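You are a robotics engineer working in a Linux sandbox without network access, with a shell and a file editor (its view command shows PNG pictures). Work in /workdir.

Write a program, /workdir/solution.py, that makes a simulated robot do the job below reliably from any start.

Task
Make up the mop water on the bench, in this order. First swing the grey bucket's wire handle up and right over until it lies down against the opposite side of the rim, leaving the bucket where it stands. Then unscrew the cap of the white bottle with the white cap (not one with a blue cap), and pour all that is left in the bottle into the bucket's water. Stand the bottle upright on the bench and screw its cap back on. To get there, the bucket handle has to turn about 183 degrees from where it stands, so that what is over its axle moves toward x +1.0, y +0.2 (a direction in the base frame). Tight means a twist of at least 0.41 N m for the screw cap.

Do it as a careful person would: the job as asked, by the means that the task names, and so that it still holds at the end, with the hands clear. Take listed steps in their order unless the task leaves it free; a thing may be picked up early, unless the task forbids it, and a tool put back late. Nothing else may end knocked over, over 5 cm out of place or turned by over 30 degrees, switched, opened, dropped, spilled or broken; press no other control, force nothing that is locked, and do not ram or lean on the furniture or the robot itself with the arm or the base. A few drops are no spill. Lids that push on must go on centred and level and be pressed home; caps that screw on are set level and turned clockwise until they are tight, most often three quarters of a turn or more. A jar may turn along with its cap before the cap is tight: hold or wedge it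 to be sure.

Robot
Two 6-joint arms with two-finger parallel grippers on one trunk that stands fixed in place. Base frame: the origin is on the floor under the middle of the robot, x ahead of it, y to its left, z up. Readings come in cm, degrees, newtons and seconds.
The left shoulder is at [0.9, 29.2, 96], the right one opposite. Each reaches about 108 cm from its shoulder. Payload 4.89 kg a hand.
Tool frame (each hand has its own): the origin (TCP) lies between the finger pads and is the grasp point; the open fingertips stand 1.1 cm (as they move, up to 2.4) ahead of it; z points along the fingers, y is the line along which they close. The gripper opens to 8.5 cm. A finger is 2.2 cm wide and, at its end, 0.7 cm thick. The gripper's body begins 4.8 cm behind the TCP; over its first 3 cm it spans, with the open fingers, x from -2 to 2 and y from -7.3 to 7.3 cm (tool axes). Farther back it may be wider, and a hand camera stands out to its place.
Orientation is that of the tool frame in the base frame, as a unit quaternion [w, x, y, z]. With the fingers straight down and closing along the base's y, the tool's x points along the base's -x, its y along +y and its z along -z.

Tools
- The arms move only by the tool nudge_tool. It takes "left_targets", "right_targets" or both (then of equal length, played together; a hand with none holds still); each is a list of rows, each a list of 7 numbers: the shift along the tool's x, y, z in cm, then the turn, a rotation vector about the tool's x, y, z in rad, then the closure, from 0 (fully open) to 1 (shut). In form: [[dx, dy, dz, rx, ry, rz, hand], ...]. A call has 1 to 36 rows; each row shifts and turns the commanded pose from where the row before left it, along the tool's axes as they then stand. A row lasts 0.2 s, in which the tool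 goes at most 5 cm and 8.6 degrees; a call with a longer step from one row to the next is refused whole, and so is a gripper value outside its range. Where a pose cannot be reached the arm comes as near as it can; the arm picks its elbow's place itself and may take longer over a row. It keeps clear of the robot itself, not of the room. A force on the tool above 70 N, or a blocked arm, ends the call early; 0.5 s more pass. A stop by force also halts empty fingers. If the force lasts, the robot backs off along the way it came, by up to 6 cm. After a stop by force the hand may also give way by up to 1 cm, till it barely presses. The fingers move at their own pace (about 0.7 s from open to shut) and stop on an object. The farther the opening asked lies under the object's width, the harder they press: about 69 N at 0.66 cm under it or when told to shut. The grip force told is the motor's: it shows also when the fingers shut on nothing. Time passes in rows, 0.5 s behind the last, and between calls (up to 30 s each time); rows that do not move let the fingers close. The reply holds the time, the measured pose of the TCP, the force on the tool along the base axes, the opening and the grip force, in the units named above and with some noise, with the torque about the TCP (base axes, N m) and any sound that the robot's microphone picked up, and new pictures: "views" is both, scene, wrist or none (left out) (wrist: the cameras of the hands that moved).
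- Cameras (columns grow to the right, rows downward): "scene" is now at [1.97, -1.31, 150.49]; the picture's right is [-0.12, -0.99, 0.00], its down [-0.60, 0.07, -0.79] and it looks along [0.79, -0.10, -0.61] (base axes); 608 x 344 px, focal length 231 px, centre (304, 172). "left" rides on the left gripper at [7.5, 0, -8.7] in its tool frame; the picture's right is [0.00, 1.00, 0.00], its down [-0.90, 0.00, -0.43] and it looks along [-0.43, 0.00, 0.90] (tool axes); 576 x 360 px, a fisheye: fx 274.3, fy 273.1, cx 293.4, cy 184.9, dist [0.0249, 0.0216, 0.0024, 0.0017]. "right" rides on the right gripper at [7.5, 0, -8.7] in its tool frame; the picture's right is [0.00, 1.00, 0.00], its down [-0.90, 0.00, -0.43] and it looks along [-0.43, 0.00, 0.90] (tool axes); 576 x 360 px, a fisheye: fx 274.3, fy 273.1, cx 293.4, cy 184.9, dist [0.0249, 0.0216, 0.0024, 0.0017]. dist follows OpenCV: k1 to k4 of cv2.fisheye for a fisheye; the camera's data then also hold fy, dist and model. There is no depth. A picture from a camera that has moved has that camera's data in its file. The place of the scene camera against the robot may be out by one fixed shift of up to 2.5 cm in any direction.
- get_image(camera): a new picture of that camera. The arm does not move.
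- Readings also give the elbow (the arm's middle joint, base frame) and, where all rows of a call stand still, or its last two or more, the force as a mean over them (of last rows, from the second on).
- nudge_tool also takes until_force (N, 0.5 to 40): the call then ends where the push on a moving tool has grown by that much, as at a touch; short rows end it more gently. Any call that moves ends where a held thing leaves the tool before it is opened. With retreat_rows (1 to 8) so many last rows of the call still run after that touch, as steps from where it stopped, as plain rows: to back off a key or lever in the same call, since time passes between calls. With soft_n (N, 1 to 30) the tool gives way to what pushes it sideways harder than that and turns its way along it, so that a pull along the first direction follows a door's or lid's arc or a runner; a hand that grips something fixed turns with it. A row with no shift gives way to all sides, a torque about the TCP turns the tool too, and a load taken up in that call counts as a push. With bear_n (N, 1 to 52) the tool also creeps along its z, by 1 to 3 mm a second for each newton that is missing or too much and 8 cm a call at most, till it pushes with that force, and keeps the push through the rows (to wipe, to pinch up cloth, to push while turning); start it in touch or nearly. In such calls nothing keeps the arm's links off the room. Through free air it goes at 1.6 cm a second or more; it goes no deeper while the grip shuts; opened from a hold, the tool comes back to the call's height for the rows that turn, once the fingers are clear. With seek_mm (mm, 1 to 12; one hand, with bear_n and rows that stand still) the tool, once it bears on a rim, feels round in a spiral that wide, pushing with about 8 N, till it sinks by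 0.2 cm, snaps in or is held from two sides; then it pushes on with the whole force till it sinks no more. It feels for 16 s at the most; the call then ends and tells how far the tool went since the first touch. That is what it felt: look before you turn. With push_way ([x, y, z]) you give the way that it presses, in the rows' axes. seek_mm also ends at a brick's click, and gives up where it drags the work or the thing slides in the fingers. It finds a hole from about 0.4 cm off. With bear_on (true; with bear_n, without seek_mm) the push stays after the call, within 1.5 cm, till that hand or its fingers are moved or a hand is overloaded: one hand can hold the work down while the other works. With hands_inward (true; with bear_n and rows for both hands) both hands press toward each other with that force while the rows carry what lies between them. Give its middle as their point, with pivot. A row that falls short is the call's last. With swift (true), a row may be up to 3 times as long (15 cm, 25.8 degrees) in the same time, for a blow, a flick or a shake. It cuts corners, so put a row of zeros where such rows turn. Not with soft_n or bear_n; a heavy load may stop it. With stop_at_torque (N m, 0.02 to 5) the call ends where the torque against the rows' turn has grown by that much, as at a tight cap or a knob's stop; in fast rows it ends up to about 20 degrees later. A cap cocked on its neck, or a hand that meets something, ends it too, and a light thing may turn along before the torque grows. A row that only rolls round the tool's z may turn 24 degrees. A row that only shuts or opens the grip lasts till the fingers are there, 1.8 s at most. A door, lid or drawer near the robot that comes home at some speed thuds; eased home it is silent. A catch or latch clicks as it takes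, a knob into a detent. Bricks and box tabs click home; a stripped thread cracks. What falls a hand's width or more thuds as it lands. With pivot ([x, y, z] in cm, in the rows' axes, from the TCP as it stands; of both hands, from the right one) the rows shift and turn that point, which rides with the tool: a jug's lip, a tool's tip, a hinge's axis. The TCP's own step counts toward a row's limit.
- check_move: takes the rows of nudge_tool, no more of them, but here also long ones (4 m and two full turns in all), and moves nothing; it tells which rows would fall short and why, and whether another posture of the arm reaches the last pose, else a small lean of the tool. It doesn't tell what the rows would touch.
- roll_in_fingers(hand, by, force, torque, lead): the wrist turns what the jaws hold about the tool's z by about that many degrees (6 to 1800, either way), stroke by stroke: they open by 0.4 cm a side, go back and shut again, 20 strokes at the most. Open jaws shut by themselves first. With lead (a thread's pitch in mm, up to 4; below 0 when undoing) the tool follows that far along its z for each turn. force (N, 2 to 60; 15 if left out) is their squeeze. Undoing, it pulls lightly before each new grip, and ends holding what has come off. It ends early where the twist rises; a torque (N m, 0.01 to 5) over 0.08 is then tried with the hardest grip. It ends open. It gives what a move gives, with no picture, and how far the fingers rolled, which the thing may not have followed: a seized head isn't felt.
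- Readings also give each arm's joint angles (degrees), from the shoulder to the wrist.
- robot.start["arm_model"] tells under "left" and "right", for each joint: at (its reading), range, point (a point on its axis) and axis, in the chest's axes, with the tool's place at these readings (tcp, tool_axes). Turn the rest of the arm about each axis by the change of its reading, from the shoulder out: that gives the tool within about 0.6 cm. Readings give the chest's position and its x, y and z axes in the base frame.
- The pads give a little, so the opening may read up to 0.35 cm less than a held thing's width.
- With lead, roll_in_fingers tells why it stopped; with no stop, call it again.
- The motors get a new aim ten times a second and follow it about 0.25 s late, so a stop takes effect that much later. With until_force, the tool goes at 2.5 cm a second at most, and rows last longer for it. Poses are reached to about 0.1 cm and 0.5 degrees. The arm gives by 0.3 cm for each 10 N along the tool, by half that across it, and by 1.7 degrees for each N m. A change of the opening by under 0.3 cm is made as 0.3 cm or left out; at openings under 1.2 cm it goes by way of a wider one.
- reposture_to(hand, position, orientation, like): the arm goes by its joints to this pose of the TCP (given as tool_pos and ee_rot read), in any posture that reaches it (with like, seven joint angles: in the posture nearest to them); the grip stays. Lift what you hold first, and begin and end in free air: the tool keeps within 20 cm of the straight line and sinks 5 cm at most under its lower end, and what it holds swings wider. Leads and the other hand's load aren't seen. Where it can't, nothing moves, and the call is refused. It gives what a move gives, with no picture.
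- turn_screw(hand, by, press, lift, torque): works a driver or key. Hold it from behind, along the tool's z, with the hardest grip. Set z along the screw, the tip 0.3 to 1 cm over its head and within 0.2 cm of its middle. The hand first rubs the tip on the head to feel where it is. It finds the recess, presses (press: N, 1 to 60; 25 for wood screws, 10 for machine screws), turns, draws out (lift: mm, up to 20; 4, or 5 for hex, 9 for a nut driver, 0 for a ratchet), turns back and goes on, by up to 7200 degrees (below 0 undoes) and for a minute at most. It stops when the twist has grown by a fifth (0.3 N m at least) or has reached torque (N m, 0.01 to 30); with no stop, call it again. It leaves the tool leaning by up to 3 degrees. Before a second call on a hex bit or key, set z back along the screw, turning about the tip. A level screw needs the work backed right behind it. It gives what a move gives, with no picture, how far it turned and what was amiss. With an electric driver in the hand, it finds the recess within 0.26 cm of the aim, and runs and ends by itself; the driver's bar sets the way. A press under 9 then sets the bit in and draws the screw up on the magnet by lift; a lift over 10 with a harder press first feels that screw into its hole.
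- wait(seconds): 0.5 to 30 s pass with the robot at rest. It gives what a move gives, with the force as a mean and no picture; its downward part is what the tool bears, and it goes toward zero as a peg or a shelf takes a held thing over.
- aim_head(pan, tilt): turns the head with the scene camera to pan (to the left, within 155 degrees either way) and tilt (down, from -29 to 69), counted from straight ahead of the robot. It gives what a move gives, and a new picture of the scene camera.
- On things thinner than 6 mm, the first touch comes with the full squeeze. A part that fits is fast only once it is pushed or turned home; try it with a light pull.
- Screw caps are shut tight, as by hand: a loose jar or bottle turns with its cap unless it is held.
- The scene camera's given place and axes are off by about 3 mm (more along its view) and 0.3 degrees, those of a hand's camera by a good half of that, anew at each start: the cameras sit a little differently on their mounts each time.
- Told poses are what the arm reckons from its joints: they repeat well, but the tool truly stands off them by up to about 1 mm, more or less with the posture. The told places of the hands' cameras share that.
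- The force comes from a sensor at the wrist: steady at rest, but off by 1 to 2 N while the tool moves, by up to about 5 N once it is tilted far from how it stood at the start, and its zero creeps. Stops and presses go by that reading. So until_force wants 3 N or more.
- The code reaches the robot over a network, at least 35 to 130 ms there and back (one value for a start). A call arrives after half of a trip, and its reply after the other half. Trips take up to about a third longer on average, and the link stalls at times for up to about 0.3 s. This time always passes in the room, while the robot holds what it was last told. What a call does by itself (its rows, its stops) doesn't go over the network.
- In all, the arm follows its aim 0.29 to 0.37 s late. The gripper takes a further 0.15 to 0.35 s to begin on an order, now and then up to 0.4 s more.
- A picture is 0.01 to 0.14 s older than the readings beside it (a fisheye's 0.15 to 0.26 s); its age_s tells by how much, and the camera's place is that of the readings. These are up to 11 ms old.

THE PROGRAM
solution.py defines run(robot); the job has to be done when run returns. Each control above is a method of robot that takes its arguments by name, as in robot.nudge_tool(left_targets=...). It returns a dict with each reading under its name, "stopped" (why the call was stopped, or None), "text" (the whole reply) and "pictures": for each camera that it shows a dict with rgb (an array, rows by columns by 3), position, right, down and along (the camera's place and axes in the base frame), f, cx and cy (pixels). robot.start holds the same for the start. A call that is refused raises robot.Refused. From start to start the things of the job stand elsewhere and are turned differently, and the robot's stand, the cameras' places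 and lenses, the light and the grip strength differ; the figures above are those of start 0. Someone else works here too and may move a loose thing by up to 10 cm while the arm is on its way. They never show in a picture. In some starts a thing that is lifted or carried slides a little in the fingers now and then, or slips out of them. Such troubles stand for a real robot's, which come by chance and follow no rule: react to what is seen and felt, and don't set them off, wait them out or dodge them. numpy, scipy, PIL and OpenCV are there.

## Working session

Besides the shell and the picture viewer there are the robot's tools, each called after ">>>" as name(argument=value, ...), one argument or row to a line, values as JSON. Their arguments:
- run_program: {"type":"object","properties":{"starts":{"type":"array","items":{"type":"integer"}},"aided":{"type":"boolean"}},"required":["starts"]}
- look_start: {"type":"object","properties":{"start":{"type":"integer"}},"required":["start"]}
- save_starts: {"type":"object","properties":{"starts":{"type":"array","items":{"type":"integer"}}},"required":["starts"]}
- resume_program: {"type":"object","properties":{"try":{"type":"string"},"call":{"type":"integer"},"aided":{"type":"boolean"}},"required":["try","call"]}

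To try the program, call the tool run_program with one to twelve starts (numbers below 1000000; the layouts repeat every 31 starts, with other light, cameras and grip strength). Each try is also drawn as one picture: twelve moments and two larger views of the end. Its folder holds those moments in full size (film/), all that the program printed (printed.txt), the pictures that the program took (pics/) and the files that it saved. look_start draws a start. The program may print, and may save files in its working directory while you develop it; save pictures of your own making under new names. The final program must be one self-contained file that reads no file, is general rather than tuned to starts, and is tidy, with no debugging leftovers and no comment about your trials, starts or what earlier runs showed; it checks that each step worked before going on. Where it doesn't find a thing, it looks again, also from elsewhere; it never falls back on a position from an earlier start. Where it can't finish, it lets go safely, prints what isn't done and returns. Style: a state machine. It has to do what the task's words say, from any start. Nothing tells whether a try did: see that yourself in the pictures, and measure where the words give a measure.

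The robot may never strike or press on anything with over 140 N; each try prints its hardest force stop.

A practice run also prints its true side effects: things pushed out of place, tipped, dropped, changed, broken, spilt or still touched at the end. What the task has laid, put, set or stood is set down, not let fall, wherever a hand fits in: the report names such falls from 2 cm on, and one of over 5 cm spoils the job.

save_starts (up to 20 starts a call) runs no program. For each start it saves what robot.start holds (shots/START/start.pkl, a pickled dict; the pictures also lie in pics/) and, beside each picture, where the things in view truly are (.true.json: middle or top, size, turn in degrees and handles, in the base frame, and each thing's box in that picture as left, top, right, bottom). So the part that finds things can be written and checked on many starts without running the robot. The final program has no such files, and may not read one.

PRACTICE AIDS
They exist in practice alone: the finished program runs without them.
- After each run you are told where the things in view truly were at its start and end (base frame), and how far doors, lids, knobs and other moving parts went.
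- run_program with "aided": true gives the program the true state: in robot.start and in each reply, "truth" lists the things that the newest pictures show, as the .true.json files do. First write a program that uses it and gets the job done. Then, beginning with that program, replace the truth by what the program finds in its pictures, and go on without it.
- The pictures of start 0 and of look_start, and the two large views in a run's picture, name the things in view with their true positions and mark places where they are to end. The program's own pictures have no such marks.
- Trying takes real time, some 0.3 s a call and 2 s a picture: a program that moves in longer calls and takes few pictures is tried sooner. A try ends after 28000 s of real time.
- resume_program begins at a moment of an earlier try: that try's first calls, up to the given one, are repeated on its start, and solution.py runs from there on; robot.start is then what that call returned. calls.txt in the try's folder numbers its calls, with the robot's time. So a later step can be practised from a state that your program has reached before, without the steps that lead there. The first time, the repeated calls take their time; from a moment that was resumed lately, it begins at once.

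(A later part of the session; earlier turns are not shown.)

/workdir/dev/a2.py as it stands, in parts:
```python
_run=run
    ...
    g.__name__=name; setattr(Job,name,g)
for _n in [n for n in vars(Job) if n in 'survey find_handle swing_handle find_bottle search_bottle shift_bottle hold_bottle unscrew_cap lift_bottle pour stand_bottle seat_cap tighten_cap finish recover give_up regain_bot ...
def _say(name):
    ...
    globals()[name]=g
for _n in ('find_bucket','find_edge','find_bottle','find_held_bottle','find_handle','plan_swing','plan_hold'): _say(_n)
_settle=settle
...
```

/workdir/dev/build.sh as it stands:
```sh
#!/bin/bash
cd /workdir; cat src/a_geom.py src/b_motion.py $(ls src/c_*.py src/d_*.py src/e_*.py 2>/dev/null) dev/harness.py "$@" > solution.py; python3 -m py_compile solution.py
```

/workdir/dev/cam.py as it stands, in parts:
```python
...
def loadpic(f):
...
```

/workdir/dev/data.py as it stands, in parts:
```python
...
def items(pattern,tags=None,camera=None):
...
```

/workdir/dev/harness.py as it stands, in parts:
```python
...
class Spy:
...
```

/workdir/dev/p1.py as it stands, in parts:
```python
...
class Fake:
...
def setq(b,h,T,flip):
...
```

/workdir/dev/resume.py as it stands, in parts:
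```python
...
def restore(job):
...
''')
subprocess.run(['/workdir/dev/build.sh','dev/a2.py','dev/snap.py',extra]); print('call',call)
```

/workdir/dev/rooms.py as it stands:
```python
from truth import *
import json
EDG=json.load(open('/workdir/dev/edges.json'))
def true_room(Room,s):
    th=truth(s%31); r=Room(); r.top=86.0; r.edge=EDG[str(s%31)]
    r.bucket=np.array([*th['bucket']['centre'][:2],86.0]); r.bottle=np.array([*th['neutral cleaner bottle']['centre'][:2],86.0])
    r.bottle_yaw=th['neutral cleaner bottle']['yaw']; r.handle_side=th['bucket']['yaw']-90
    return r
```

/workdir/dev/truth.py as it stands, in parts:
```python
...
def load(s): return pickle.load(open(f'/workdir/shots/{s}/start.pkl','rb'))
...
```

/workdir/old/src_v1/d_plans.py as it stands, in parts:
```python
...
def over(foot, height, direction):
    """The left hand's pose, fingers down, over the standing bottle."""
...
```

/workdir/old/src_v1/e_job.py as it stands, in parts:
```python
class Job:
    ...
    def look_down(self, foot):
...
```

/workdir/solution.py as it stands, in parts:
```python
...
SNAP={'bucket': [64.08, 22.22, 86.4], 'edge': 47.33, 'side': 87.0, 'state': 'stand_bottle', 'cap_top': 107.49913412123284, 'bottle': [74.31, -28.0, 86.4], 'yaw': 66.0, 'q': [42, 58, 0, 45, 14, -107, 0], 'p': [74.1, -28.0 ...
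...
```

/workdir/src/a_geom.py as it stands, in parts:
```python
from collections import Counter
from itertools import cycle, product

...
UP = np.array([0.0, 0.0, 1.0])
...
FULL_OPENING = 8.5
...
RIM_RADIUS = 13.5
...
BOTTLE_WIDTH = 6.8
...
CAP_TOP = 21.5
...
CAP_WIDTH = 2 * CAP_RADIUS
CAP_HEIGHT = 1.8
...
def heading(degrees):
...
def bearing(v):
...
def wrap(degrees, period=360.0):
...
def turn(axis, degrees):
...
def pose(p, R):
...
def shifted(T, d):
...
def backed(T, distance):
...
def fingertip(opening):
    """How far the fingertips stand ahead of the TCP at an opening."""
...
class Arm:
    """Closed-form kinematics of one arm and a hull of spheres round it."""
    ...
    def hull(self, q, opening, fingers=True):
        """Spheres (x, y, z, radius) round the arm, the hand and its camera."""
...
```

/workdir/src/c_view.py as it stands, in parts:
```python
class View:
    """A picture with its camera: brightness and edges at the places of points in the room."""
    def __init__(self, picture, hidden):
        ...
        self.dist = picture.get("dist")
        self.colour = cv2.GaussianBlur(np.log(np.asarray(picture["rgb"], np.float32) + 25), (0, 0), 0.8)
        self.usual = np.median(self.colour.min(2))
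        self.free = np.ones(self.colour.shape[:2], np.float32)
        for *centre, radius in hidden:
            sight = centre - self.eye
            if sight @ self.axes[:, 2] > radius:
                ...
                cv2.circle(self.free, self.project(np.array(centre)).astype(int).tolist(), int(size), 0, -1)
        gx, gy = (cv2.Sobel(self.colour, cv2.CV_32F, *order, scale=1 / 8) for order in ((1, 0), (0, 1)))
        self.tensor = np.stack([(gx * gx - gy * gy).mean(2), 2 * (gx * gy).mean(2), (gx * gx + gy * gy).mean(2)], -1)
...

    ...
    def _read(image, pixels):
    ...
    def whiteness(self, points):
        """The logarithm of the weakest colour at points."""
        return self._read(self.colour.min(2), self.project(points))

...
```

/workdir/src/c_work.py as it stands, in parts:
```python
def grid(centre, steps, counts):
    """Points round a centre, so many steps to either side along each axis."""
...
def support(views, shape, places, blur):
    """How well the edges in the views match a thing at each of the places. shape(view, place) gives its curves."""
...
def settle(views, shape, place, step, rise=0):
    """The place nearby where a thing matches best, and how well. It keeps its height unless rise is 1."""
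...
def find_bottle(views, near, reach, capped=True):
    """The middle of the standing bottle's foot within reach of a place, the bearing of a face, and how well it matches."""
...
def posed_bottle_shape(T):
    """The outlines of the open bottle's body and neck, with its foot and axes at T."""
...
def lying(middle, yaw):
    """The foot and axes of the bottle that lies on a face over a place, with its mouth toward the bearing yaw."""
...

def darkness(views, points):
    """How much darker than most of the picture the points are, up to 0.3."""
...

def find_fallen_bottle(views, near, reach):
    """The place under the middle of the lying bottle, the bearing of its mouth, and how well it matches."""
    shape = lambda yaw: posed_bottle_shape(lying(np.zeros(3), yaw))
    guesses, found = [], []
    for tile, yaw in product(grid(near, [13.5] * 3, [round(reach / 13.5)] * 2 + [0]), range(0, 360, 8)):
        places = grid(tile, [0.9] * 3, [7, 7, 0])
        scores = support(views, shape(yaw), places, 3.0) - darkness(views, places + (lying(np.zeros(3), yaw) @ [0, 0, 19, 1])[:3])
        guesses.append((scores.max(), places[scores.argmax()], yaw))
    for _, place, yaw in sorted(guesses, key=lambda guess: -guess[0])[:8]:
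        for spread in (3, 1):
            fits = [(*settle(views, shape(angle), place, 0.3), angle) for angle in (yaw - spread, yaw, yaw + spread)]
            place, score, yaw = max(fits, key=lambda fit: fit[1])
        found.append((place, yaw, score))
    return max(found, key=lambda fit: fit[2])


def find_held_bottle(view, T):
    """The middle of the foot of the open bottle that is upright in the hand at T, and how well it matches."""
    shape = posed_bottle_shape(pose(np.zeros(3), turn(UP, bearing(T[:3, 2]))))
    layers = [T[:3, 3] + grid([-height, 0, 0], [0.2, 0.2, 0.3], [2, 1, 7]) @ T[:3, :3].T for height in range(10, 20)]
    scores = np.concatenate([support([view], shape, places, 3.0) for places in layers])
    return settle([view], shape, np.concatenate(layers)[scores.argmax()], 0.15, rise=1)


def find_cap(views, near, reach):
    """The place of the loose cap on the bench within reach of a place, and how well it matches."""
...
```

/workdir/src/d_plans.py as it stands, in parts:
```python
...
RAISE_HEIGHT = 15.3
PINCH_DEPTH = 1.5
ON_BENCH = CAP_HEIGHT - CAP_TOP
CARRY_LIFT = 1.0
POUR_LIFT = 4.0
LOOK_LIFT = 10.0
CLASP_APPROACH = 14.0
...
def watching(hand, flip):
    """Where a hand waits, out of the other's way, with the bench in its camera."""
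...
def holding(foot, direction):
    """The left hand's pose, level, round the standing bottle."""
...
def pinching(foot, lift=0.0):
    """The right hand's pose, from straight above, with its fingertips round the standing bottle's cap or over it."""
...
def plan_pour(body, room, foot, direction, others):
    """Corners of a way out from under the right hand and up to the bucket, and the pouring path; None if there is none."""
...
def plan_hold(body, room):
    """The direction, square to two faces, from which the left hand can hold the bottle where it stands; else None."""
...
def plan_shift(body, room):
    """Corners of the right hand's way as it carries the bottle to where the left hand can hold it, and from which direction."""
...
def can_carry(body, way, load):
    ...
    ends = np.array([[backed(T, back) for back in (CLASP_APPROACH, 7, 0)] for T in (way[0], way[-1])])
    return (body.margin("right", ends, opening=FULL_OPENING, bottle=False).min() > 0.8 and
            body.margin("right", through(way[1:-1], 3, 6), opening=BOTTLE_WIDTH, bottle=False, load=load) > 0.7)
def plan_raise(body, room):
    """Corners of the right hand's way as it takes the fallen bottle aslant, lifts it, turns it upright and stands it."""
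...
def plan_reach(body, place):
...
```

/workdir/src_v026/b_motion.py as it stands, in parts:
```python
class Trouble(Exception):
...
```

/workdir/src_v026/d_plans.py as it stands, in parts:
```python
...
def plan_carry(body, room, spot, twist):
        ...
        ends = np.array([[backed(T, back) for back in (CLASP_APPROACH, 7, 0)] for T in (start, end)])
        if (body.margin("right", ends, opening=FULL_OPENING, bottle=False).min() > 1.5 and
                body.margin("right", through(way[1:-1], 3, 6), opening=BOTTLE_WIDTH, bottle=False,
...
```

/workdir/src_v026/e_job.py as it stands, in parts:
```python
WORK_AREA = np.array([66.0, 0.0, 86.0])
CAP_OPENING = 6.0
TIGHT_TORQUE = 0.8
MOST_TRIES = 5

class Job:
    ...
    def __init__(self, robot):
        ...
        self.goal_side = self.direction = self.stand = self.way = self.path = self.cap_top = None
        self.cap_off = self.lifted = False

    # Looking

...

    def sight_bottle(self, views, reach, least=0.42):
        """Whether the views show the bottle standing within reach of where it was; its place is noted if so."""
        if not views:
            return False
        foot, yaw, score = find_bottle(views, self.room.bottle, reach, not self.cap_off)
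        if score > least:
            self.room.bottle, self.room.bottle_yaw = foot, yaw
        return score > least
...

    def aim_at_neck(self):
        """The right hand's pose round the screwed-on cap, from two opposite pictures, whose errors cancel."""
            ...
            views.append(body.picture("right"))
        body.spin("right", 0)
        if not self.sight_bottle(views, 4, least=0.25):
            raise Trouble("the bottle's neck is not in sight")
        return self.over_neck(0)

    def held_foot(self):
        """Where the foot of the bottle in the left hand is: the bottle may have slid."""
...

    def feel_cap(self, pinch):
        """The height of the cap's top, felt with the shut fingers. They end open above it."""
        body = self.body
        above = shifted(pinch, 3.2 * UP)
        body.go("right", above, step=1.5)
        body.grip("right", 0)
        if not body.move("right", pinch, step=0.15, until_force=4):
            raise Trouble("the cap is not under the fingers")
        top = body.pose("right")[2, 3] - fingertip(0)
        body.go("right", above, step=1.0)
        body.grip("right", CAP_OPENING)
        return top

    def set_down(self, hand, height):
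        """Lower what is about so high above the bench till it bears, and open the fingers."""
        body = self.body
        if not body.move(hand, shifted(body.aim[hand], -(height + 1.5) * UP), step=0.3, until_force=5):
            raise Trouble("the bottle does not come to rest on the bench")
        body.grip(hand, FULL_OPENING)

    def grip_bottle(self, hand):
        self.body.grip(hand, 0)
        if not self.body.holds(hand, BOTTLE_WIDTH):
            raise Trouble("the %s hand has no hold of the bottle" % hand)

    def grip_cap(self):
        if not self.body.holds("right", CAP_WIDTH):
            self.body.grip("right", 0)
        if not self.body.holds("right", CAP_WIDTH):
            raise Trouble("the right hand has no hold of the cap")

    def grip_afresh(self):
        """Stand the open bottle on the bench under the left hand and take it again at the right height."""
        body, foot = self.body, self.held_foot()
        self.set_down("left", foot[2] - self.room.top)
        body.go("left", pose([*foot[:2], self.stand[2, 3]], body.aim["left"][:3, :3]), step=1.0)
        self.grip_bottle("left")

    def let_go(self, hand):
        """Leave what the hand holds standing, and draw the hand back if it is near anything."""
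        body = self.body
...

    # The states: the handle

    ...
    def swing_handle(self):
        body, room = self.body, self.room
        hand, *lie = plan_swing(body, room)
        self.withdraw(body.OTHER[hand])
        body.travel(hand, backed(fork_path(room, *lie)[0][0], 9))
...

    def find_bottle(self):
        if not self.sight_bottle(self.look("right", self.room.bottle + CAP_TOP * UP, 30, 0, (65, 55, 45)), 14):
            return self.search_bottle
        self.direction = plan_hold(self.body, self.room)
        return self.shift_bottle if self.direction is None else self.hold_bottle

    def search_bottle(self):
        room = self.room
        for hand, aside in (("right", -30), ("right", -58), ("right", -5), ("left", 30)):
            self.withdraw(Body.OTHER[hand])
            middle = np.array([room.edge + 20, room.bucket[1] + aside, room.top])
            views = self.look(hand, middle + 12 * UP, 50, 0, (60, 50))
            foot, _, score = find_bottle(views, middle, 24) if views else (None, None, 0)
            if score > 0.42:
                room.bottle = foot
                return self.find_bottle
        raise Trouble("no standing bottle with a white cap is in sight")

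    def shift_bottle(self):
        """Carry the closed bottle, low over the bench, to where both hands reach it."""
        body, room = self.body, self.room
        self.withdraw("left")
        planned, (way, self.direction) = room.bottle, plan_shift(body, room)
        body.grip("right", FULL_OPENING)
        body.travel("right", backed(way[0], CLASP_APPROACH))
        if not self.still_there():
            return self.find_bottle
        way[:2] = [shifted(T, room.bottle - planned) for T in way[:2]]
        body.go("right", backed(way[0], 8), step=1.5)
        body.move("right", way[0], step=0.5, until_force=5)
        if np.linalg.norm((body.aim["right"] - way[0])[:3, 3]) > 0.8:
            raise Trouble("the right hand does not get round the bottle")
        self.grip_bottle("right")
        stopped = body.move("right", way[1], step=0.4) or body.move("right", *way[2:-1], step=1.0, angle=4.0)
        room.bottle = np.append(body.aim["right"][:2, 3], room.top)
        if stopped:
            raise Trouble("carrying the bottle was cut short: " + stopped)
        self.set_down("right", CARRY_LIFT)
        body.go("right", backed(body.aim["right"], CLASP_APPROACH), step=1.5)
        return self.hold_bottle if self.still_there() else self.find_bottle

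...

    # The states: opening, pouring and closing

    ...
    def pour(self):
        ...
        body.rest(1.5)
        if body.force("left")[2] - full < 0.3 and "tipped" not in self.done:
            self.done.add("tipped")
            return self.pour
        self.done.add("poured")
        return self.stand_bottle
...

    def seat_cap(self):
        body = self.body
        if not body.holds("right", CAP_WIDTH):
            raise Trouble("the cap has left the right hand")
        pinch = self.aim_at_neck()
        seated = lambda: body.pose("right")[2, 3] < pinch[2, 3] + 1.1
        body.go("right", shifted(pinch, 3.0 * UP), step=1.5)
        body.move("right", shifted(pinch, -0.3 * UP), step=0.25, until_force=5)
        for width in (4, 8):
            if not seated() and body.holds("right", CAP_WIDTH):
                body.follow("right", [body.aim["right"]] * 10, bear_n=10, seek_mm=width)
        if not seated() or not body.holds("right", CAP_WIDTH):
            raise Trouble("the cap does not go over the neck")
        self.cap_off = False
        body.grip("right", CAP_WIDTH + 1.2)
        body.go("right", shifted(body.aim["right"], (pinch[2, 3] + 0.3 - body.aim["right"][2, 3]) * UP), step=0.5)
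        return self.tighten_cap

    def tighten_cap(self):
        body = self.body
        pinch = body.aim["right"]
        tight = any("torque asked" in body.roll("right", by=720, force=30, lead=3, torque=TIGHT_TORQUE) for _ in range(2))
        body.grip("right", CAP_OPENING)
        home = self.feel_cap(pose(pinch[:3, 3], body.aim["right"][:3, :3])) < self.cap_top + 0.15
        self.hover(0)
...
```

```bash
cd /workdir && cat > dev/ed.py <<'E'
def edit(p,*pairs):
    p='/workdir/src/'+p; s=open(p).read()
    for a,b in pairs:
        assert s.count(a)==1,(p,a,s.count(a))
        s=s.replace(a,b)
    open(p,'w').write(s)
def swap(p,start,end,new):
    """replace the text from start up to (not including) end"""
    p='/workdir/src/'+p; s=open(p).read(); assert s.count(start)==1,(start,s.count(start))
    i=s.index(start); j=s.index(end,i+1) if end else len(s)
    open(p,'w').write(s[:i]+new+s[j:])
E
cd dev; python3 - <<'E'
from ed import *
edit('d_plans.py',('.min() > 0.8 and','.min() > 1.5 and'))
edit('c_view.py',
('''        self.colour = cv2.GaussianBlur(np.log(np.asarray(picture["rgb"], np.float32) + 25), (0, 0), 0.8)
        self.usual = np.median(self.colour.min(2))
        self.free = np.ones(self.colour.shape[:2], np.float32)
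''','''        colour = cv2.GaussianBlur(np.log(np.asarray(picture["rgb"], np.float32) + 25), (0, 0), 0.8)
        self.white = colour.min(2)
        self.usual = np.percentile(self.white, 65)
        self.free = np.ones_like(self.white)
'''),('cv2.Sobel(self.colour,','cv2.Sobel(colour,'),('self._read(self.colour.min(2), ','self._read(self.white, '))
swap('c_work.py','def darkness(','def find_held_bottle','''def find_fallen_bottle(views, near, reach):
    """The place under the middle of the lying bottle, the bearing of its mouth, and how well it matches."""
    shape = lambda yaw: posed_bottle_shape(lying(np.zeros(3), yaw))

    def darkness(places, yaw):
        T = lying(np.zeros(3), yaw)
        ends = np.array([(-3.2, 1.5, 1.2), (-3.2, -1.5, 1.2), (-3, 1.5, 17.5), (-3, -1.5, 17.5), (-1, 0, 20)]) @ T[:3, :3].T + T[:3, 3]
        return np.mean([np.clip(view.usual - view.whiteness(places[..., None, :] + ends), 0, 0.3).mean(-1) for view in views], 0)

    guesses, found = [], []
    for tile, yaw in product(grid(near, [13.5] * 3, [round(reach / 13.5)] * 2 + [0]), range(0, 360, 8)):
        places = grid(tile, [0.9] * 3, [7, 7, 0])
        scores = support(views, shape(yaw), places, 3.0) - 0.5 * darkness(places, yaw)
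        guesses.append((scores.max(), places[scores.argmax()], yaw))
    for _, place, yaw in sorted(guesses, key=lambda guess: -guess[0])[:8]:
        for spread in (3, 1):
            fits = [(*settle(views, shape(angle), place, 0.3), angle) for angle in (yaw - spread, yaw, yaw + spread)]
            place, score, yaw = max(fits, key=lambda fit: fit[1])
        found.append((place, yaw, score - darkness(place, yaw)))
    return max(found, key=lambda fit: fit[2])


''')
E
python3 s4.py '029*' lost 65,-19; python3 s4.py '030*' lost 65,-19; cat > s5.py <<'E'
from lib import *
import pickle
start=pickle.load(open(glob.glob('/workdir/shots/*/start.pkl')[0],'rb')); arm=Arm(start,'right')
def view(e):
    r=e['reading']; return View(loadpic(e['file']),arm.hull(np.array(r['right_joint angles'])[Arm.JOINTS],r['right_grip_width']))
for tag in ('unscrew_cap','seat_cap'):
    o=[]
    for e in items('026*',[tag],'right'):
        v=view(e); near=np.array([*e['reading']['right_tool_pos'][:2],86.]); o.append((find_bottle([v],near,2)[2],find_bottle([v],near,2,False)[2]))
    print(tag,'capped',np.array(o)[:,0],'\n  open',np.array(o)[:,1])
o=[];c=[]
for e in items('02[56]*',['find_bottle'],'right'):
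    v=view(e); near=np.array([68,-25,86.]); o.append(find_fallen_bottle([v],near,20)[2]); c.append(find_cap([v],near,24)[1])
print('false fallen',np.array(o)); print('false cap',np.array(c))
E
python3 s5.py
```

```text
029_start228 108 ([65.2, -19.2, 96.6], 54.0, 0) | stand [ 65.24 -19.08] 55.5 0.43 | lie [83.37 -4.28] 88 0.25 0.2 1.5
029_start228 111 ([65.2, -19.2, 96.6], 54.0, 0) | stand [ 65.19 -19.15] 55.5 0.43 | lie [ 74.14 -13.16] 274 0.22 0.2 1.6
029_start228 114 ([65.2, -19.2, 96.6], 54.0, 0) | stand [ 65.2  -19.12] 55.5 0.49 | lie [ 82.82 -18.4 ] 112 0.22 0.2 1.6
029_start228 117 ([65.2, -19.2, 96.6], 54.0, 0) | stand [ 64.86 -18.77] 60.0 0.29 | lie [73.7  -8.92] 267 0.22 0.2 1.5
029_start228 121 ([65.2, -19.2, 96.6], 54.0, 0) | stand [ 65.29 -19.07] 55.5 0.41 | lie [83.44 -4.44] 88 0.22 0.2 1.5
030_start228 108 ([76.9, -27.7, 90.0], 54.0, 86) | stand [ 77.02 -35.58] -9.0 0.27 | lie [ 77.96 -28.48] 325 0.45 0.2 1.5
030_start228 111 ([76.9, -27.7, 90.0], 54.0, 86) | stand [ 74.87 -37.  ] -4.5 0.25 | lie [ 76.27 -26.85] 139 0.36 0.1 1.5
030_start228 114 ([76.9, -27.7, 90.0], 54.0, 86) | stand [ 76.04 -38.11] -4.5 0.24 | lie [ 78.77 -28.97] 326 0.38 0.2 1.6
030_start228 117 ([76.9, -27.7, 90.0], 54.0, 86) | stand [73.82 -5.17] 64.5 0.15 | lie [83.53 -4.16] 90 0.18 0.2 1.7
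030_start228 121 ([76.9, -27.7, 90.0], 54.0, 86) | stand [74.09 -5.89] -9.0 0.21 | lie [ 78.11 -28.49] 325 0.3 0.2 1.7
unscrew_cap capped [0.75 0.67 0.76 0.71 0.75 0.7  0.47 0.35 0.23 0.77 0.69 0.76 0.66 0.76 0.74 0.77 0.71 0.73 0.67 0.79 0.74 0.77 0.67 0.79 0.69 0.78 0.69] 
  open [0.36 0.34 0.36 0.33 0.36 0.31 0.26 0.28 0.3  0.36 0.32 0.35 0.31 0.36 0.32 0.37 0.33 0.34 0.32 0.35 0.31 0.36 0.32 0.34 0.31 0.38 0.31]
seat_cap capped [0.24 0.18 0.19 0.18 0.19 0.12 0.19 0.15 0.21 0.11 0.19 0.17 0.16 0.12 0.23 0.14 0.19 0.08 0.15 0.13 0.19 0.13] 
  open [0.56 0.48 0.51 0.5  0.54 0.49 0.52 0.49 0.53 0.48 0.55 0.54 0.47 0.48 0.58 0.5  0.52 0.49 0.5  0.51 0.55 0.49]
false fallen [0.19 0.24 0.28 0.23 0.28 0.19 0.22 0.22 0.24 0.14 0.19 0.25 0.22 0.19 0.27 0.2  0.23 0.22 0.19 0.2  0.23 0.22 0.19 0.24]
false cap [0.32 0.3  0.33 0.36 0.31 0.37 0.3  0.28 0.33 0.19 0.26 0.31 0.5  0.34 0.37 0.23 0.28 0.36 0.19 0.28 0.35 0.38 0.51 0.21]
```

```bash
cd /workdir/dev && python3 - <<'E'
from ed import *
edit('c_work.py',('np.clip(view.usual - view.whiteness(','np.clip(view.usual - 0.1 - view.whiteness('))
edit('e_job.py',
('MOST_TRIES = 5','MOST_TRIES = 7'),
('''CAP_OPENING = 6.0
''',''),
('''    def sight_bottle(self, views, reach, least=0.42):
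        """Whether the views show the bottle standing within reach of where it was; its place is noted if so."""
        if not views:
            return False
        foot, yaw, score = find_bottle(views, self.room.bottle, reach, not self.cap_off)
        if score > least:
''','''    def sight_bottle(self, views, reach, least=None):
        """Whether the views show the bottle standing within reach of where it was; its place is noted if so."""
        if not views:
            return False
        least = least or (0.32 if self.cap_off else 0.42)
        foot, yaw, score = find_bottle(views, self.room.bottle, reach, not self.cap_off)
        if score > least:
'''))
edit('d_plans.py',('''PINCH_DEPTH = 1.5
''','''PINCH_DEPTH = 1.5
CAP_OPENING = 6.0
'''))
swap('e_job.py','    def aim_at_neck','    def held_foot','''    def look_down(self):
        """Two pictures with the right hand turned opposite ways, whose errors cancel."""
        body, views = self.body, []
        for angle in (-90, 90):
            body.spin("right", angle)
            views.append(body.picture("right"))
        return views

    def aim_at_neck(self):
        """The right hand's pose round the screwed-on cap."""
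        views = self.look_down()
        self.body.spin("right", 0)
        if not self.sight_bottle(views, 4, least=0.25):
            raise Trouble("the bottle's neck is not in sight")
        return self.over_neck(0)

''')
swap('e_job.py','    def feel_cap','    # The states: the handle','''    def feel_cap(self, pinch):
        """The height of the cap's top, felt with the shut fingers. They end open above it."""
        body = self.body
        body.go("right", shifted(pinch, 4.2 * UP), step=1.5)
        body.grip("right", 0)
        if not body.move("right", pinch, step=0.15, until_force=4):
            raise Trouble("the cap is not under the fingers")
        top = body.pose("right")[2, 3] - fingertip(0)
        body.go("right", shifted(body.aim["right"], 1.5 * UP), step=1.0)
        body.grip("right", CAP_OPENING)
        return top

    def cap_caught(self):
        """Whether the cap in the fingers has come down round the neck, which then keeps it from moving aside."""
        body = self.body
        free = shifted(body.aim["right"], 0.2 * UP)
        body.go("right", free)
        caught = body.move("right", shifted(free, free[:3, 1]), step=0.1, until_force=5)
        body.go("right", free)
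        return bool(caught)

    def set_down(self, hand, height, opening=FULL_OPENING):
        """Lower what is about so high above the bench till it bears, and open the fingers."""
        body = self.body
        if not body.move(hand, shifted(body.aim[hand], -(height + 1.5) * UP), step=0.3, until_force=5):
            raise Trouble("what the %s hand holds does not come to rest on the bench" % hand)
        body.grip(hand, opening)

    def grip_bottle(self, hand):
        self.body.grip(hand, BOTTLE_WIDTH - 0.9)
        if not self.body.holds(hand, BOTTLE_WIDTH):
            raise Trouble("the %s hand has no hold of the bottle" % hand)

    def has_cap(self):
        return self.body.holds("right", CAP_WIDTH)

    def grip_cap(self):
        if not self.has_cap():
            self.body.grip("right", 0)
        if not self.has_cap():
            raise Trouble("the right hand has no hold of the cap")

    def grip_afresh(self):
        """Stand the open bottle on the bench under the left hand and take it again at the right height."""
        body, foot = self.body, self.held_foot()
        self.set_down("left", foot[2] - self.room.top)
        body.go("left", pose([*foot[:2], self.stand[2, 3]], body.aim["left"][:3, :3]), step=1.0)
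        self.grip_bottle("left")

    def carry_bottle(self, way):
        """Take the bottle with the right hand, which waits before it, carry it along a way and stand it at the end."""
        body, room = self.body, self.room
        body.go("right", backed(way[0], 8), step=1.5)
        body.move("right", way[0], step=0.5, until_force=5)
        if np.linalg.norm((body.aim["right"] - way[0])[:3, 3]) > 0.8:
            raise Trouble("the right hand does not get round the bottle")
        self.grip_bottle("right")
        stopped = body.move("right", way[1], step=0.5) or body.move("right", *way[2:-1], step=1.0, angle=4.0)
        room.bottle, room.fallen = np.append(body.aim["right"][:2, 3], room.top), False
        if stopped:
            raise Trouble("carrying the bottle was cut short: " + stopped)
        self.set_down("right", way[-2][2, 3] - way[-1][2, 3] + 1)
        body.go("right", backed(body.aim["right"], CLASP_APPROACH), step=1.5)

    def let_go(self, hand):
        """Leave what the hand holds standing, and draw the hand back if it is near anything."""
        body = self.body
        if body.holds(hand, BOTTLE_WIDTH):
            self.set_down(hand, POUR_LIFT)
        elif body.holds(hand, body.width(hand)) or body.width(hand) > CAP_WIDTH:
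            body.grip(hand, min(body.width(hand) + 2.6, FULL_OPENING))
        if body.gap(hand, body.joints(hand)[None]) < 3:
            body.move(hand, backed(body.aim[hand], LOOK_LIFT), step=1.2, until_force=15)
        body.grip(hand, FULL_OPENING)

''')
swap('e_job.py','    def find_bottle(self)','    # The states: opening','''    def find_bottle(self):
        room = self.room
        self.views = self.look("right", room.bottle + CAP_TOP * UP, 30, 0, (65, 55, 45))
        if not self.sight_bottle(self.views, 14):
            return self.search_bottle
        self.direction = plan_hold(self.body, room)
        if self.direction is None:
            return self.park_cap if self.has_cap() else self.shift_bottle
        return self.fetch_cap if self.cap_off and not self.has_cap() else self.hold_bottle

    def search_bottle(self):
        """Look more widely, first round where the bottle was, and also for a bottle that has fallen over."""
        room = self.room
        at = lambda aside: np.array([room.edge + 20, room.bucket[1] + aside, room.top])
        for hand, middle in (("right", room.bottle), ("right", at(-58)), ("right", at(-28)), ("right", at(-5)), ("left", at(30))):
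            self.withdraw(Body.OTHER[hand])
            self.views = [view for way in (-25, 25) for view in self.look(hand, middle + [5, 0, 10], 45, way, (65, 55))]
            if not self.views:
                continue
            standing, fallen = find_bottle(self.views, middle, 24, not self.cap_off), find_fallen_bottle(self.views, middle, 24)
            place, yaw, score = max(standing, fallen, key=lambda fit: fit[2])
            if score > 0.3:
                room.bottle, room.bottle_yaw, room.fallen = place, yaw, score > standing[2]
                return self.find_bottle if not room.fallen else self.park_cap if self.has_cap() else self.raise_bottle
        raise Trouble("the white bottle is not in sight")

    def raise_bottle(self):
        """Stand the fallen bottle up where both hands reach it."""
        body, room = self.body, self.room
        self.withdraw("left")
        body.grip("right", FULL_OPENING)
        body.travel("right", backed(plan_raise(body, room)[0], CLASP_APPROACH))
        place, yaw, score = find_fallen_bottle([body.picture("right")], room.bottle, 0)
        if score < 0.25:
            return self.search_bottle
        moved = np.linalg.norm(place - room.bottle) > 3 or abs(wrap(yaw - room.bottle_yaw)) > 10
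        room.bottle, room.bottle_yaw = place, yaw
        if moved:
            return self.raise_bottle
        if self.cap_off and "poured" not in self.done:
            print("The open bottle has fallen over: some of what was in it may be spilt.")
        way = plan_raise(body, room)
        body.travel("right", backed(way[0], CLASP_APPROACH))
        self.carry_bottle(way)
        return self.find_bottle

    def shift_bottle(self):
        """Carry the standing bottle, low over the bench, to where both hands reach it."""
        body, room = self.body, self.room
        self.withdraw("left")
        planned, (way, self.direction) = room.bottle, plan_shift(body, room)
        body.grip("right", FULL_OPENING)
        body.travel("right", backed(way[0], CLASP_APPROACH))
        if not self.still_there():
            return self.find_bottle
        way[:2] = [shifted(T, room.bottle - planned) for T in way[:2]]
        self.carry_bottle(way)
        return self.hold_bottle if self.still_there() and not self.cap_off else self.find_bottle

    def hold_bottle(self):
        body, room = self.body, self.room
        if not self.cap_off:
            body.grip("right", CAP_OPENING)
        self.hover(-90)
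        body.bend_wrist("left", -1)
        body.travel("left", backed(holding(room.bottle, self.direction), 11))
        if not self.still_there():
            self.withdraw("left")
            return self.find_bottle
        self.stand = holding(room.bottle, self.direction)
        body.go("left", backed(self.stand, 7), step=1.5)
        body.go("left", self.stand, step=0.7, until_force=6)
        self.grip_bottle("left")
        return self.go_on() if self.cap_off else self.unscrew_cap

    def go_on(self):
        """The state that comes with the open bottle standing in the left hand."""
        return self.seat_cap if "poured" in self.done else self.lift_bottle

    # The states: putting the loose cap down and taking it up

    def park_cap(self):
        body, room = self.body, self.room
        spot, angle = plan_parking(body, room, self.views)
        above = lambda lift: body.rolled("right", pinching(spot, ON_BENCH + lift), angle)
        body.travel("right", above(18))
        room.cap = spot
        body.go("right", above(2), step=1.5)
        self.set_down("right", 2, CAP_OPENING)
        body.go("right", above(2), above(18), step=1.5)
        return self.search_bottle if room.fallen else self.shift_bottle if self.direction is None else self.fetch_cap

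    def fetch_cap(self):
        body, room = self.body, self.room
        body.grip("right", CAP_OPENING)
        for offset, way in (([0, 0, 0], 0), ([0, -15, 0], 35), ([0, 15, 0], -35)):
            views = self.look("right", room.cap + offset, 42, way, (75, 65))
            place, score = find_cap(views, room.cap + offset, 24) if views else (None, 0)
            if score > 0.55:
                break
        else:
            raise Trouble("the cap is not seen lying flat on the bench")
        room.cap, angle = place, plan_reach(body, place)
        if angle is None:
            raise Trouble("the right hand does not get to the cap")
        body.travel("right", body.rolled("right", pinching(place, ON_BENCH + 18), -90))
        room.cap = find_cap(self.look_down(), place, 2)[0]
        body.spin("right", angle)
        pinch = pose(pinching(room.cap, ON_BENCH)[:3, 3], body.aim["right"][:3, :3])
        height = self.feel_cap(pinch) - room.top - CAP_HEIGHT
        if not -0.5 < height < 1.2:
            raise Trouble("the cap does not lie with its opening down")
        body.go("right", shifted(pinch, (height + 0.15) * UP), step=0.5, until_force=8)
        self.grip_cap()
        body.go("right", shifted(pinch, 3 * UP), shifted(pinch, 18 * UP), step=1.5)
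        self.grip_cap()
        room.cap = None
        return self.find_bottle

''')
edit('e_job.py',
('''        body.spin("right", 0)
        return self.seat_cap if "poured" in self.done else self.lift_bottle
''','''        return self.go_on()
'''),
('''        body, room = self.body, self.room
        plan = plan_pour(''','''        body, room = self.body, self.room
        body.spin("right", 0)
        plan = plan_pour('''),
('''        self.lifted = False
        return self.seat_cap if "poured" in self.done else self.lift_bottle
''','''        self.lifted = False
        return self.go_on()
'''),
('''        if body.force("left")[2] - full < 0.3 and "tipped" not in self.done:
            self.done.add("tipped")
            return self.pour
''','''        if body.force("left")[2] - full < 0.3 and "tipped" not in self.done:
            self.done.add("tipped")
            return self.pour
'''))
swap('e_job.py','    def seat_cap','    def tighten_cap','''    def seat_cap(self):
        """Lower the cap onto the neck. It may have slid in the fingers, so its seat is felt, not told from the height."""
        body = self.body
        if not self.has_cap():
            raise Trouble("the cap has left the right hand")
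        pinch = self.aim_at_neck()
        body.go("right", shifted(pinch, 3.0 * UP), step=1.5)
        for width in (4, 8, None):
            body.move("right", shifted(pinch, -1.2 * UP), step=0.25, until_force=5)
            if self.has_cap() and self.cap_caught():
                break
            if not self.has_cap() or width is None:
                raise Trouble("the cap does not go over the neck")
            body.follow("right", [body.aim["right"]] * 10, bear_n=10, seek_mm=width)
            if self.has_cap() and self.cap_caught():
                break
            body.go("right", pose([*pinch[:2, 3], body.aim["right"][2, 3]], pinch[:3, :3]))
        self.cap_off = False
        body.go("right", shifted(body.aim["right"], -0.2 * UP))
        body.grip("right", CAP_WIDTH + 1.2)
        body.go("right", shifted(body.aim["right"], (pinch[2, 3] + 0.3 - body.aim["right"][2, 3]) * UP), step=0.5)
        return self.tighten_cap

''')
edit('e_job.py',
('''        tight = any("torque asked" in body.roll("right", by=720, force=30, lead=3, torque=TIGHT_TORQUE) for _ in range(2))
''','''        tight = "torque asked" in body.roll("right", by=720, force=30, lead=3, torque=TIGHT_TORQUE)
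'''))
E
sed -n '/def recover/,$p' ../src/e_job.py
```

```text
    def recover(self):
        """Pick the job up again from what the hands still hold."""
        body = self.body
        if not self.cap_off:
            for hand in ("right", "left"):
                self.let_go(hand)
            if "closed" in self.done:
                return None
            self.withdraw("left")
            return self.find_bottle if "swung" in self.done else self.survey
        if not body.holds("left", BOTTLE_WIDTH):
            return self.give_up
        if self.lifted:
            return self.stand_bottle
        if body.holds("right", CAP_WIDTH):
            body.go("right", self.over_neck(LOOK_LIFT), step=1.0)
        elif "poured" in self.done:
            return self.give_up
        return self.seat_cap if "poured" in self.done else self.lift_bottle

    def give_up(self):
        for hand in ("right", "left"):
            self.let_go(hand)
        return None


def run(robot):
    job, tries = Job(robot), Counter()
    state = job.survey
    while state:
        tries[state] += 1
        if tries[state] > MOST_TRIES and state != job.recover:
            state = job.give_up
        try:
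            state = state()
        except (Trouble, robot.Refused) as trouble:
            print("%s: %s" % (state.__name__, trouble))
            state = None if state == job.give_up else job.give_up if state == job.recover else job.recover
    missing = [words for step, words in Job.STEPS.items() if step not in job.done]
    print("Not done: " + "; ".join(missing) if missing else "The mop water is made up.")
```

```bash
cd /workdir/dev && python3 - <<'E'
from ed import *
swap('e_job.py','    def let_go','    # The states: the handle','''    def let_go(self, hand):
        """Leave the bottle standing, but keep the loose cap, and draw the hand back if it is near anything."""
        body, room = self.body, self.room
        keeps_cap = hand == "right" and self.cap_off and self.has_cap()
        if body.holds(hand, BOTTLE_WIDTH):
            place = body.pose(hand)[:3, 3]
            if place[0] < room.edge + 3 or np.linalg.norm((place - room.bucket)[:2]) < RIM_RADIUS + 4:
                raise Trouble("there is no bench under the bottle")
            self.set_down(hand, place[2] - room.top - 5)
        elif not keeps_cap and (body.holds(hand, body.width(hand)) or body.width(hand) > CAP_WIDTH):
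            body.grip(hand, min(body.width(hand) + 2.6, FULL_OPENING))
        if body.gap(hand, body.joints(hand)[None]) < 3:
            body.move(hand, backed(body.aim[hand], LOOK_LIFT), step=1.2, until_force=15)
        if not keeps_cap:
            body.grip(hand, FULL_OPENING)

''')
swap('e_job.py','    def recover','def run','''    def recover(self):
        """Pick the job up again: clear the hands and look where things are."""
        body, room = self.body, self.room
        if self.lifted and body.holds("left", BOTTLE_WIDTH):
            return self.stand_bottle
        if self.lifted:
            room.bottle, self.lifted = np.append(body.pose("left")[:2, 3], room.top), False
        for hand in ("right", "left"):
            self.let_go(hand)
        if "closed" in self.done:
            return None
        self.withdraw("left")
        if self.cap_off and room.cap is None and not self.has_cap():
            self.hover(0)
            views = [body.picture("right")]
            capped, bare = (find_bottle(views, room.bottle, 3, state)[2] for state in (True, False))
            self.cap_off = capped < max(bare, 0.3)
            room.cap = room.bottle if self.cap_off else None
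        return self.search_bottle if "swung" in self.done else self.survey

    def give_up(self):
        """Put down what is held, as far as that can be done safely, and take the hands away."""
        body = self.body
        for step in (lambda: self.lifted and body.holds("left", BOTTLE_WIDTH) and self.stand_bottle(),
                     lambda: self.let_go("right"),
                     lambda: self.let_go("left") or self.withdraw("left"),
                     lambda: self.has_cap() and self.park_cap(),
                     lambda: self.let_go("right") or self.withdraw("right")):
            with suppress(Trouble, body.robot.Refused):
                step()
        return None


''')
edit('a_geom.py',('from itertools','from contextlib import suppress\nfrom itertools'))
edit('e_job.py',
('state = None if state == job.give_up else job.give_up if state == job.recover else job.recover','state = job.give_up if state == job.recover else job.recover'),
('self.cap_off = self.lifted = False','self.cap_off = self.cap_askew = self.lifted = False'),
('''        if self.direction is None:
            return self.park_cap if self.has_cap() else self.shift_bottle
''','''        if self.has_cap() and (self.direction is None or self.cap_askew):
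            return self.park_cap
        if self.direction is None:
            return self.shift_bottle
'''),
('''        room.cap = None
        return self.find_bottle''','''        room.cap, self.cap_askew = None, False
        return self.find_bottle'''))
swap('e_job.py','        for width in (4, 8, None):','        self.cap_off = False\n        body.go("right", shifted(body.aim["right"], -0.2','''        for width in (0, 4, 8):
            body.move("right", shifted(pinch, -1.2 * UP), step=0.25, until_force=5)
            if width and self.has_cap():
                body.follow("right", [body.aim["right"]] * 10, bear_n=10, seek_mm=width)
            if self.has_cap() and self.cap_caught():
                break
            self.grip_cap()
            body.go("right", pose([*pinch[:2, 3], body.aim["right"][2, 3]], pinch[:3, :3]))
        else:
            self.cap_askew = True
            raise Trouble("the cap does not go over the neck")
''')
E
cd ..; python3 - <<'E'
import re
p='dev/a2.py'; s=open(p).read()
s=s.replace('regain_bottle fetch_cap','park_cap fetch_cap').replace("'find_held_bottle',","'find_held_bottle','find_fallen_bottle','find_cap','plan_parking',")
s+='''
_cc=Job.cap_caught
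def _cc2(self):
    r=_cc(self); print('  > caught',r); return r
Job.cap_caught=_cc2
'''
open(p,'w').write(s)
E
cat > dev/e12.py <<'E'
def run(robot):
    """Go on from a snapshot, after letting go of the bottle or cap on purpose if asked."""
    r=Spy(robot); S=SNAP; init=Job.__init__
    def init2(j,robot):
        init(j,robot); restore(j); b=j.body; b.opening['left']=S.get('w',5.9); j.survey=getattr(j,S['state'])
        if 'h' in S:
            T=shifted(j.way[S.get('at',1)],S['h']*UP); T=pose(T[:3,3],T[:3,:3]@turn([0,1,0],S.get('ty',0))@turn([0,0,1],S.get('tz',0)))
            b.move('left',j.way[2],shifted(j.way[1],S['h']*UP),T,step=2.5,angle=5); b.grip('left',8.5); b.rest(1); j.survey=j.recover
        if 'capdrop' in S:
            P=j.aim_at_neck(); d=S['capdrop']
            b.go('right',shifted(P,[d[0],d[1],10]),shifted(P,d),step=1.5); b.grip('right',6); b.go('right',shifted(P,[d[0],d[1],10]),shifted(P,10*UP),step=2)
        if 'inject' in S: exec(S['inject'])
    Job.__init__=init2
    _run(r); print(' '*3000)
E
cat > dev/p8.py <<'E'
from p1 import *
rng=np.random.default_rng(0); import time; bad=0
for k in range(40):
    s=k%31; r=true_room(Room,s); b=mkbody(s,r)
E
sed -n 1,40p dev/p1.py
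```

```text
import time,sys
for f in ('a_geom','b_motion','d_plans'): exec(open(f'/workdir/src/{f}.py').read())
from rooms import *
np.set_printoptions(precision=1,suppress=True,linewidth=200)
class Fake:
    def __init__(s,d): s.start=d
def setq(b,h,T,flip):
    q=b.arm[h].inverse(T,flip); b.reading=dict(b.reading); b.reading[h+'_joint angles']=np.insert(q,2,0); assert b.arm[h].ease(q[None])>0,(h,q)
def test(s,room,swing=True):
    b=Body(Fake(load(s)),room); t=time.time(); o=f'{s:2d} B{room.bucket[:2]} b{room.bottle[:2]} e{room.edge:.0f} '; ok=True
    if swing:
      try:
        c=plan_swing(b,room); path,_=fork_path(room,*c[1:]); o+=f"{str(c):24s} m={b.margin(c[0],path,opening=8.5,fingers=False,others=NOBODY):.1f} "
      except Trouble as e: o+=str(e); ok=False
    setq(b,'left',watching('left',1),1); setq(b,'right',watching('right',1),1)
    try:
        d=plan_hold(b,room)
        if d is None:
            way,d=plan_shift(b,room); spot=np.append(way[-1][:2,3],86); tw=wrap(bearing(way[-1][:3,1])-bearing(way[0][:3,1]))
            o+=f'spot {spot[:2]} dB={np.linalg.norm((spot-room.bucket)[:2]):.0f} pitch {np.degrees(np.arccos(-way[0][2,2])):.0f} tw {tw:.0f} '
            room.bottle=spot; room.bottle_yaw+=tw
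            if d is None: raise Trouble('NO HOLD')
        m,w=station(b,room.bottle,[d]); W,P=plan_pour(b,room,room.bottle,d,w)
        o+=f'hold {d:.0f} m={m[0]:.1f} out {W[1][:2,3]} pour {bearing(P[0][:3,2]):.0f} {np.sign(P[20][1,0]):.0f}'
    except Trouble as e: o+=str(e); ok=False
    return ok,o+f' {time.time()-t:.1f}s'
if __name__=='__main__':
  for s in range(31):
    print(test(s,true_room(Room,s))[1])
```

```bash
cd /workdir/dev && cat > p8.py <<'E'
from p1 import *
clutter=lambda views,spots: np.zeros(len(spots))
rng=np.random.default_rng(int(sys.argv[1]))
for k in range(36):
    s=k%31; r=true_room(Room,s); b=Body(Fake(load(s)),r); t=time.time()
    setq(b,'left',watching('left',-1),-1); setq(b,'right',watching('right',1),1)
    while True:
        yaw=rng.uniform(-180,180) if k%2 else rng.uniform(-70,0)
        foot=np.array([r.edge+rng.uniform(2,18),r.bucket[1]-rng.uniform(20,50),86]); r.bottle=foot+13*heading(yaw)
        if r.bottle[0]>r.edge+4 and np.linalg.norm(foot+23*heading(yaw)-r.bucket)>13: break
    r.bottle_yaw,r.fallen=yaw,True; o=f'{s:2d} rel {r.bottle[:2]-[r.edge,r.bucket[1]]} abs {r.bottle[:2]} yaw {yaw:.0f} '
    try:
        spot,angle=plan_parking(b,r,None); r.cap=spot; o+=f'park {spot[:2]-[r.edge,r.bucket[1]]} {angle} '
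        way=plan_raise(b,r); o+=f'pitch {np.degrees(np.arccos(-way[-1][2,2])):.0f} h {bearing(way[-1][:3,2]):.0f} '
        r.bottle=np.append(way[-1][:2,3]+heading(bearing(way[-1][:3,2]))[:2],86); r.bottle_yaw=bearing(way[-1][:3,2]); r.fallen=False
        o+=f'spot {r.bottle[:2]-[r.edge,r.bucket[1]]} hold {plan_hold(b,r)} reach {plan_reach(b,r.cap)}'
    except Trouble as e: o+='FAIL '+str(e)
    print(o,f'{time.time()-t:.1f}s')
E
sed -i "s/for f in ('a_geom','b_motion','d_plans')/for f in ('a_geom','b_motion','c_work','d_plans')/" p1.py; python3 p8.py 0
```

```text
Traceback (most recent call last):
  File "/workdir/dev/p8.py", line 13, in <module>
    spot,angle=plan_parking(b,r,None); r.cap=spot; o+=f'park {spot[:2]-[r.edge,r.bucket[1]]} {angle} '
               ~~~~~~~~~~~~^^^^^^^^^^
  File "<string>", line 214, in plan_parking
  File "<string>", line 219, in clutter
TypeError: 'NoneType' object is not iterable
```

```bash
cd /workdir/dev && sed -i 's/^clutter=lambda/import p1; p1.clutter=lambda/' p8.py; python3 p8.py 0
```

```text
 0 rel [ 18.1 -26.8] abs [ 65.5 -20.2] yaw -25 park [  8. -64.] 0 pitch 65 h -17 spot [ 17. -42.] hold -17.0 reach 0 0.6s
 1 rel [ 23.9 -28.2] abs [ 71.3 -13.2] yaw 38 park [  8. -64.] 0 FAIL the right hand finds no way to stand the fallen bottle up 0.4s
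 2 rel [ 28.  -21.1] abs [75.4  1.9] yaw -5 park [  8. -64.] 0 FAIL the right hand finds no way to stand the fallen bottle up 0.4s
 3 rel [ 10.  -47.9] abs [ 57.4 -38.1] yaw -117 park [ 17. -64.] 0 pitch 50 h -21 spot [ 17. -44.] hold -21.0 reach 0 0.6s
 4 rel [ 17.3 -30.7] abs [ 64.7 -15.7] yaw -49 park [  8. -64.] 0 pitch 50 h -13 spot [ 17. -38.] hold -13.0 reach 0 0.3s
 5 rel [ 17.9 -41.3] abs [ 65.3 -26.3] yaw 42 park [  8. -64.] 0 pitch 65 h -21 spot [ 17. -42.] hold -21.0 reach 0 0.5s
 6 rel [ 26.  -39.8] abs [ 78.4 -19.8] yaw -1 park [  8. -64.] 0 FAIL the right hand finds no way to stand the fallen bottle up 0.4s
 7 rel [ 29.2 -49.2] abs [ 71.6 -39. ] yaw -5 park [  8. -64.] 0 FAIL the right hand finds no way to stand the fallen bottle up 0.5s
 8 rel [ 20.3 -38.8] abs [ 72.7 -42.4] yaw -45 park [  8. -64.] 0 pitch 65 h -25 spot [  8. -38.] hold -25.0 reach 0 0.4s
 9 rel [ 18.2 -24.5] abs [70.6 -2.4] yaw 34 park [  8. -64.] 0 FAIL the right hand finds no way to stand the fallen bottle up 0.5s
10 rel [ 18.5 -40.4] abs [ 60.9 -25.4] yaw -8 park [  8. -64.] 0 pitch 65 h -17 spot [ 17. -40.] hold -17.0 reach 0 0.4s
11 rel [  4.1 -50.2] abs [ 51.5 -27.9] yaw -150 park [ 17. -64.] 0 pitch 65 h -21 spot [ 17. -44.] hold -21.0 reach 0 0.6s
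12 rel [ 23.8 -32.2] abs [ 71.2 -19.5] yaw -53 park [  8. -64.] 0 pitch 65 h -13 spot [ 17. -40.] hold -13.0 reach 0 0.5s
13 rel [ 11.1 -44.7] abs [ 53.5 -22.4] yaw -59 park [ 17. -64.] 0 pitch 50 h -21 spot [ 17. -44.] hold -21.0 reach 0 0.5s
14 rel [ 18.3 -24.8] abs [65.7 -9.8] yaw -14 park [  8. -64.] 0 FAIL the right hand finds no way to stand the fallen bottle up 0.4s
15 rel [ 15.9 -30.1] abs [ 63.3 -11.4] yaw -34 park [  8. -64.] 0 pitch 50 h -9 spot [ 17. -38.] hold -9.0 reach 0 0.4s
16 rel [ 18.1 -46.5] abs [ 70.5 -42.6] yaw -29 park [  8. -64.] 0 pitch 65 h -17 spot [ 14. -40.] hold -17.0 reach 0 0.4s
17 rel [ 13.  -43.3] abs [ 65.4 -26.2] yaw -108 park [  8. -64.] 0 pitch 50 h -21 spot [ 17. -44.] hold -21.0 reach 0 0.5s
18 rel [ 18.  -59.4] abs [ 60.4 -39.4] yaw -63 park [  8. -37.] 0 pitch 50 h -5 spot [ 11. -24.] hold -5.0 reach 0 0.1s
19 rel [ 29.4 -39.8] abs [ 76.8 -18.2] yaw -21 park [  8. -64.] 0 FAIL the right hand finds no way to stand the fallen bottle up 0.5s
20 rel [ 21.8 -58.2] abs [ 64.2 -48.2] yaw -40 park [  8. -37.] 0 pitch 65 h -5 spot [ 11. -24.] hold -5.0 reach -30 0.1s
21 rel [ 23.5 -43.8] abs [ 75.9 -23.8] yaw -1 park [  8. -64.] 0 FAIL the right hand finds no way to stand the fallen bottle up 0.5s
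22 rel [ 23.6 -49.9] abs [ 71.  -41.9] yaw -41 park [  8. -64.] 0 pitch 65 h -21 spot [ 17. -44.] hold -21.0 reach 0 0.5s
23 rel [  5.8 -14.7] abs [53.2  0.9] yaw 154 park [  8. -64.] 0 FAIL the right hand finds no way to stand the fallen bottle up 0.6s
24 rel [ 30.5 -50.9] abs [ 77.9 -28.9] yaw -10 park [  8. -64.] 0 FAIL the right hand finds no way to stand the fallen bottle up 0.4s
25 rel [  9.8 -57.2] abs [ 57.2 -49.1] yaw -126 park [ 17. -34.] 0 pitch 50 h -33 spot [  8. -44.] hold -33.0 reach 30 0.2s
26 rel [ 22.4 -29.8] abs [ 64.8 -12. ] yaw -12 park [  8. -64.] 0 FAIL the right hand finds no way to stand the fallen bottle up 0.4s
27 rel [ 21.7 -44.8] abs [ 69.1 -40.3] yaw 14 park [  8. -64.] 0 FAIL the right hand finds no way to stand the fallen bottle up 0.5s
28 rel [ 18.8 -50.4] abs [ 66.2 -35.4] yaw -67 park [  8. -64.] -60 pitch 50 h -25 spot [ 17. -44.] hold -25.0 reach 0 0.4s
29 rel [  9.6 -34.9] abs [ 62.  -12.5] yaw 93 park [  8. -64.] 0 FAIL the right hand finds no way to stand the fallen bottle up 0.5s
30 rel [ 20.9 -33.8] abs [ 68.3 -11.2] yaw -65 park [  8. -64.] 0 pitch 50 h -13 spot [ 17. -40.] hold -13.0 reach 0 0.5s
 0 rel [ 16.1 -59.8] abs [ 63.5 -53.2] yaw -56 park [  8. -37.] 0 FAIL the right hand finds no way to stand the fallen bottle up 0.0s
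 1 rel [ 17.3 -33.9] abs [ 64.7 -18.9] yaw -31 park [  8. -64.] 0 pitch 65 h -13 spot [ 17. -38.] hold -13.0 reach 0 0.3s
 2 rel [ 14.5 -49.2] abs [ 61.9 -26.2] yaw -76 park [  8. -25.] 0 pitch 50 h -21 spot [ 17. -44.] hold -21.0 reach 0 0.4s
 3 rel [ 23.6 -31.6] abs [ 71.  -21.8] yaw -13 park [  8. -64.] 0 FAIL the right hand finds no way to stand the fallen bottle up 0.4s
 4 rel [ 26.2 -45.6] abs [ 73.6 -30.6] yaw -31 park [  8. -64.] 0 FAIL the right hand finds no way to stand the fallen bottle up 0.5s
```

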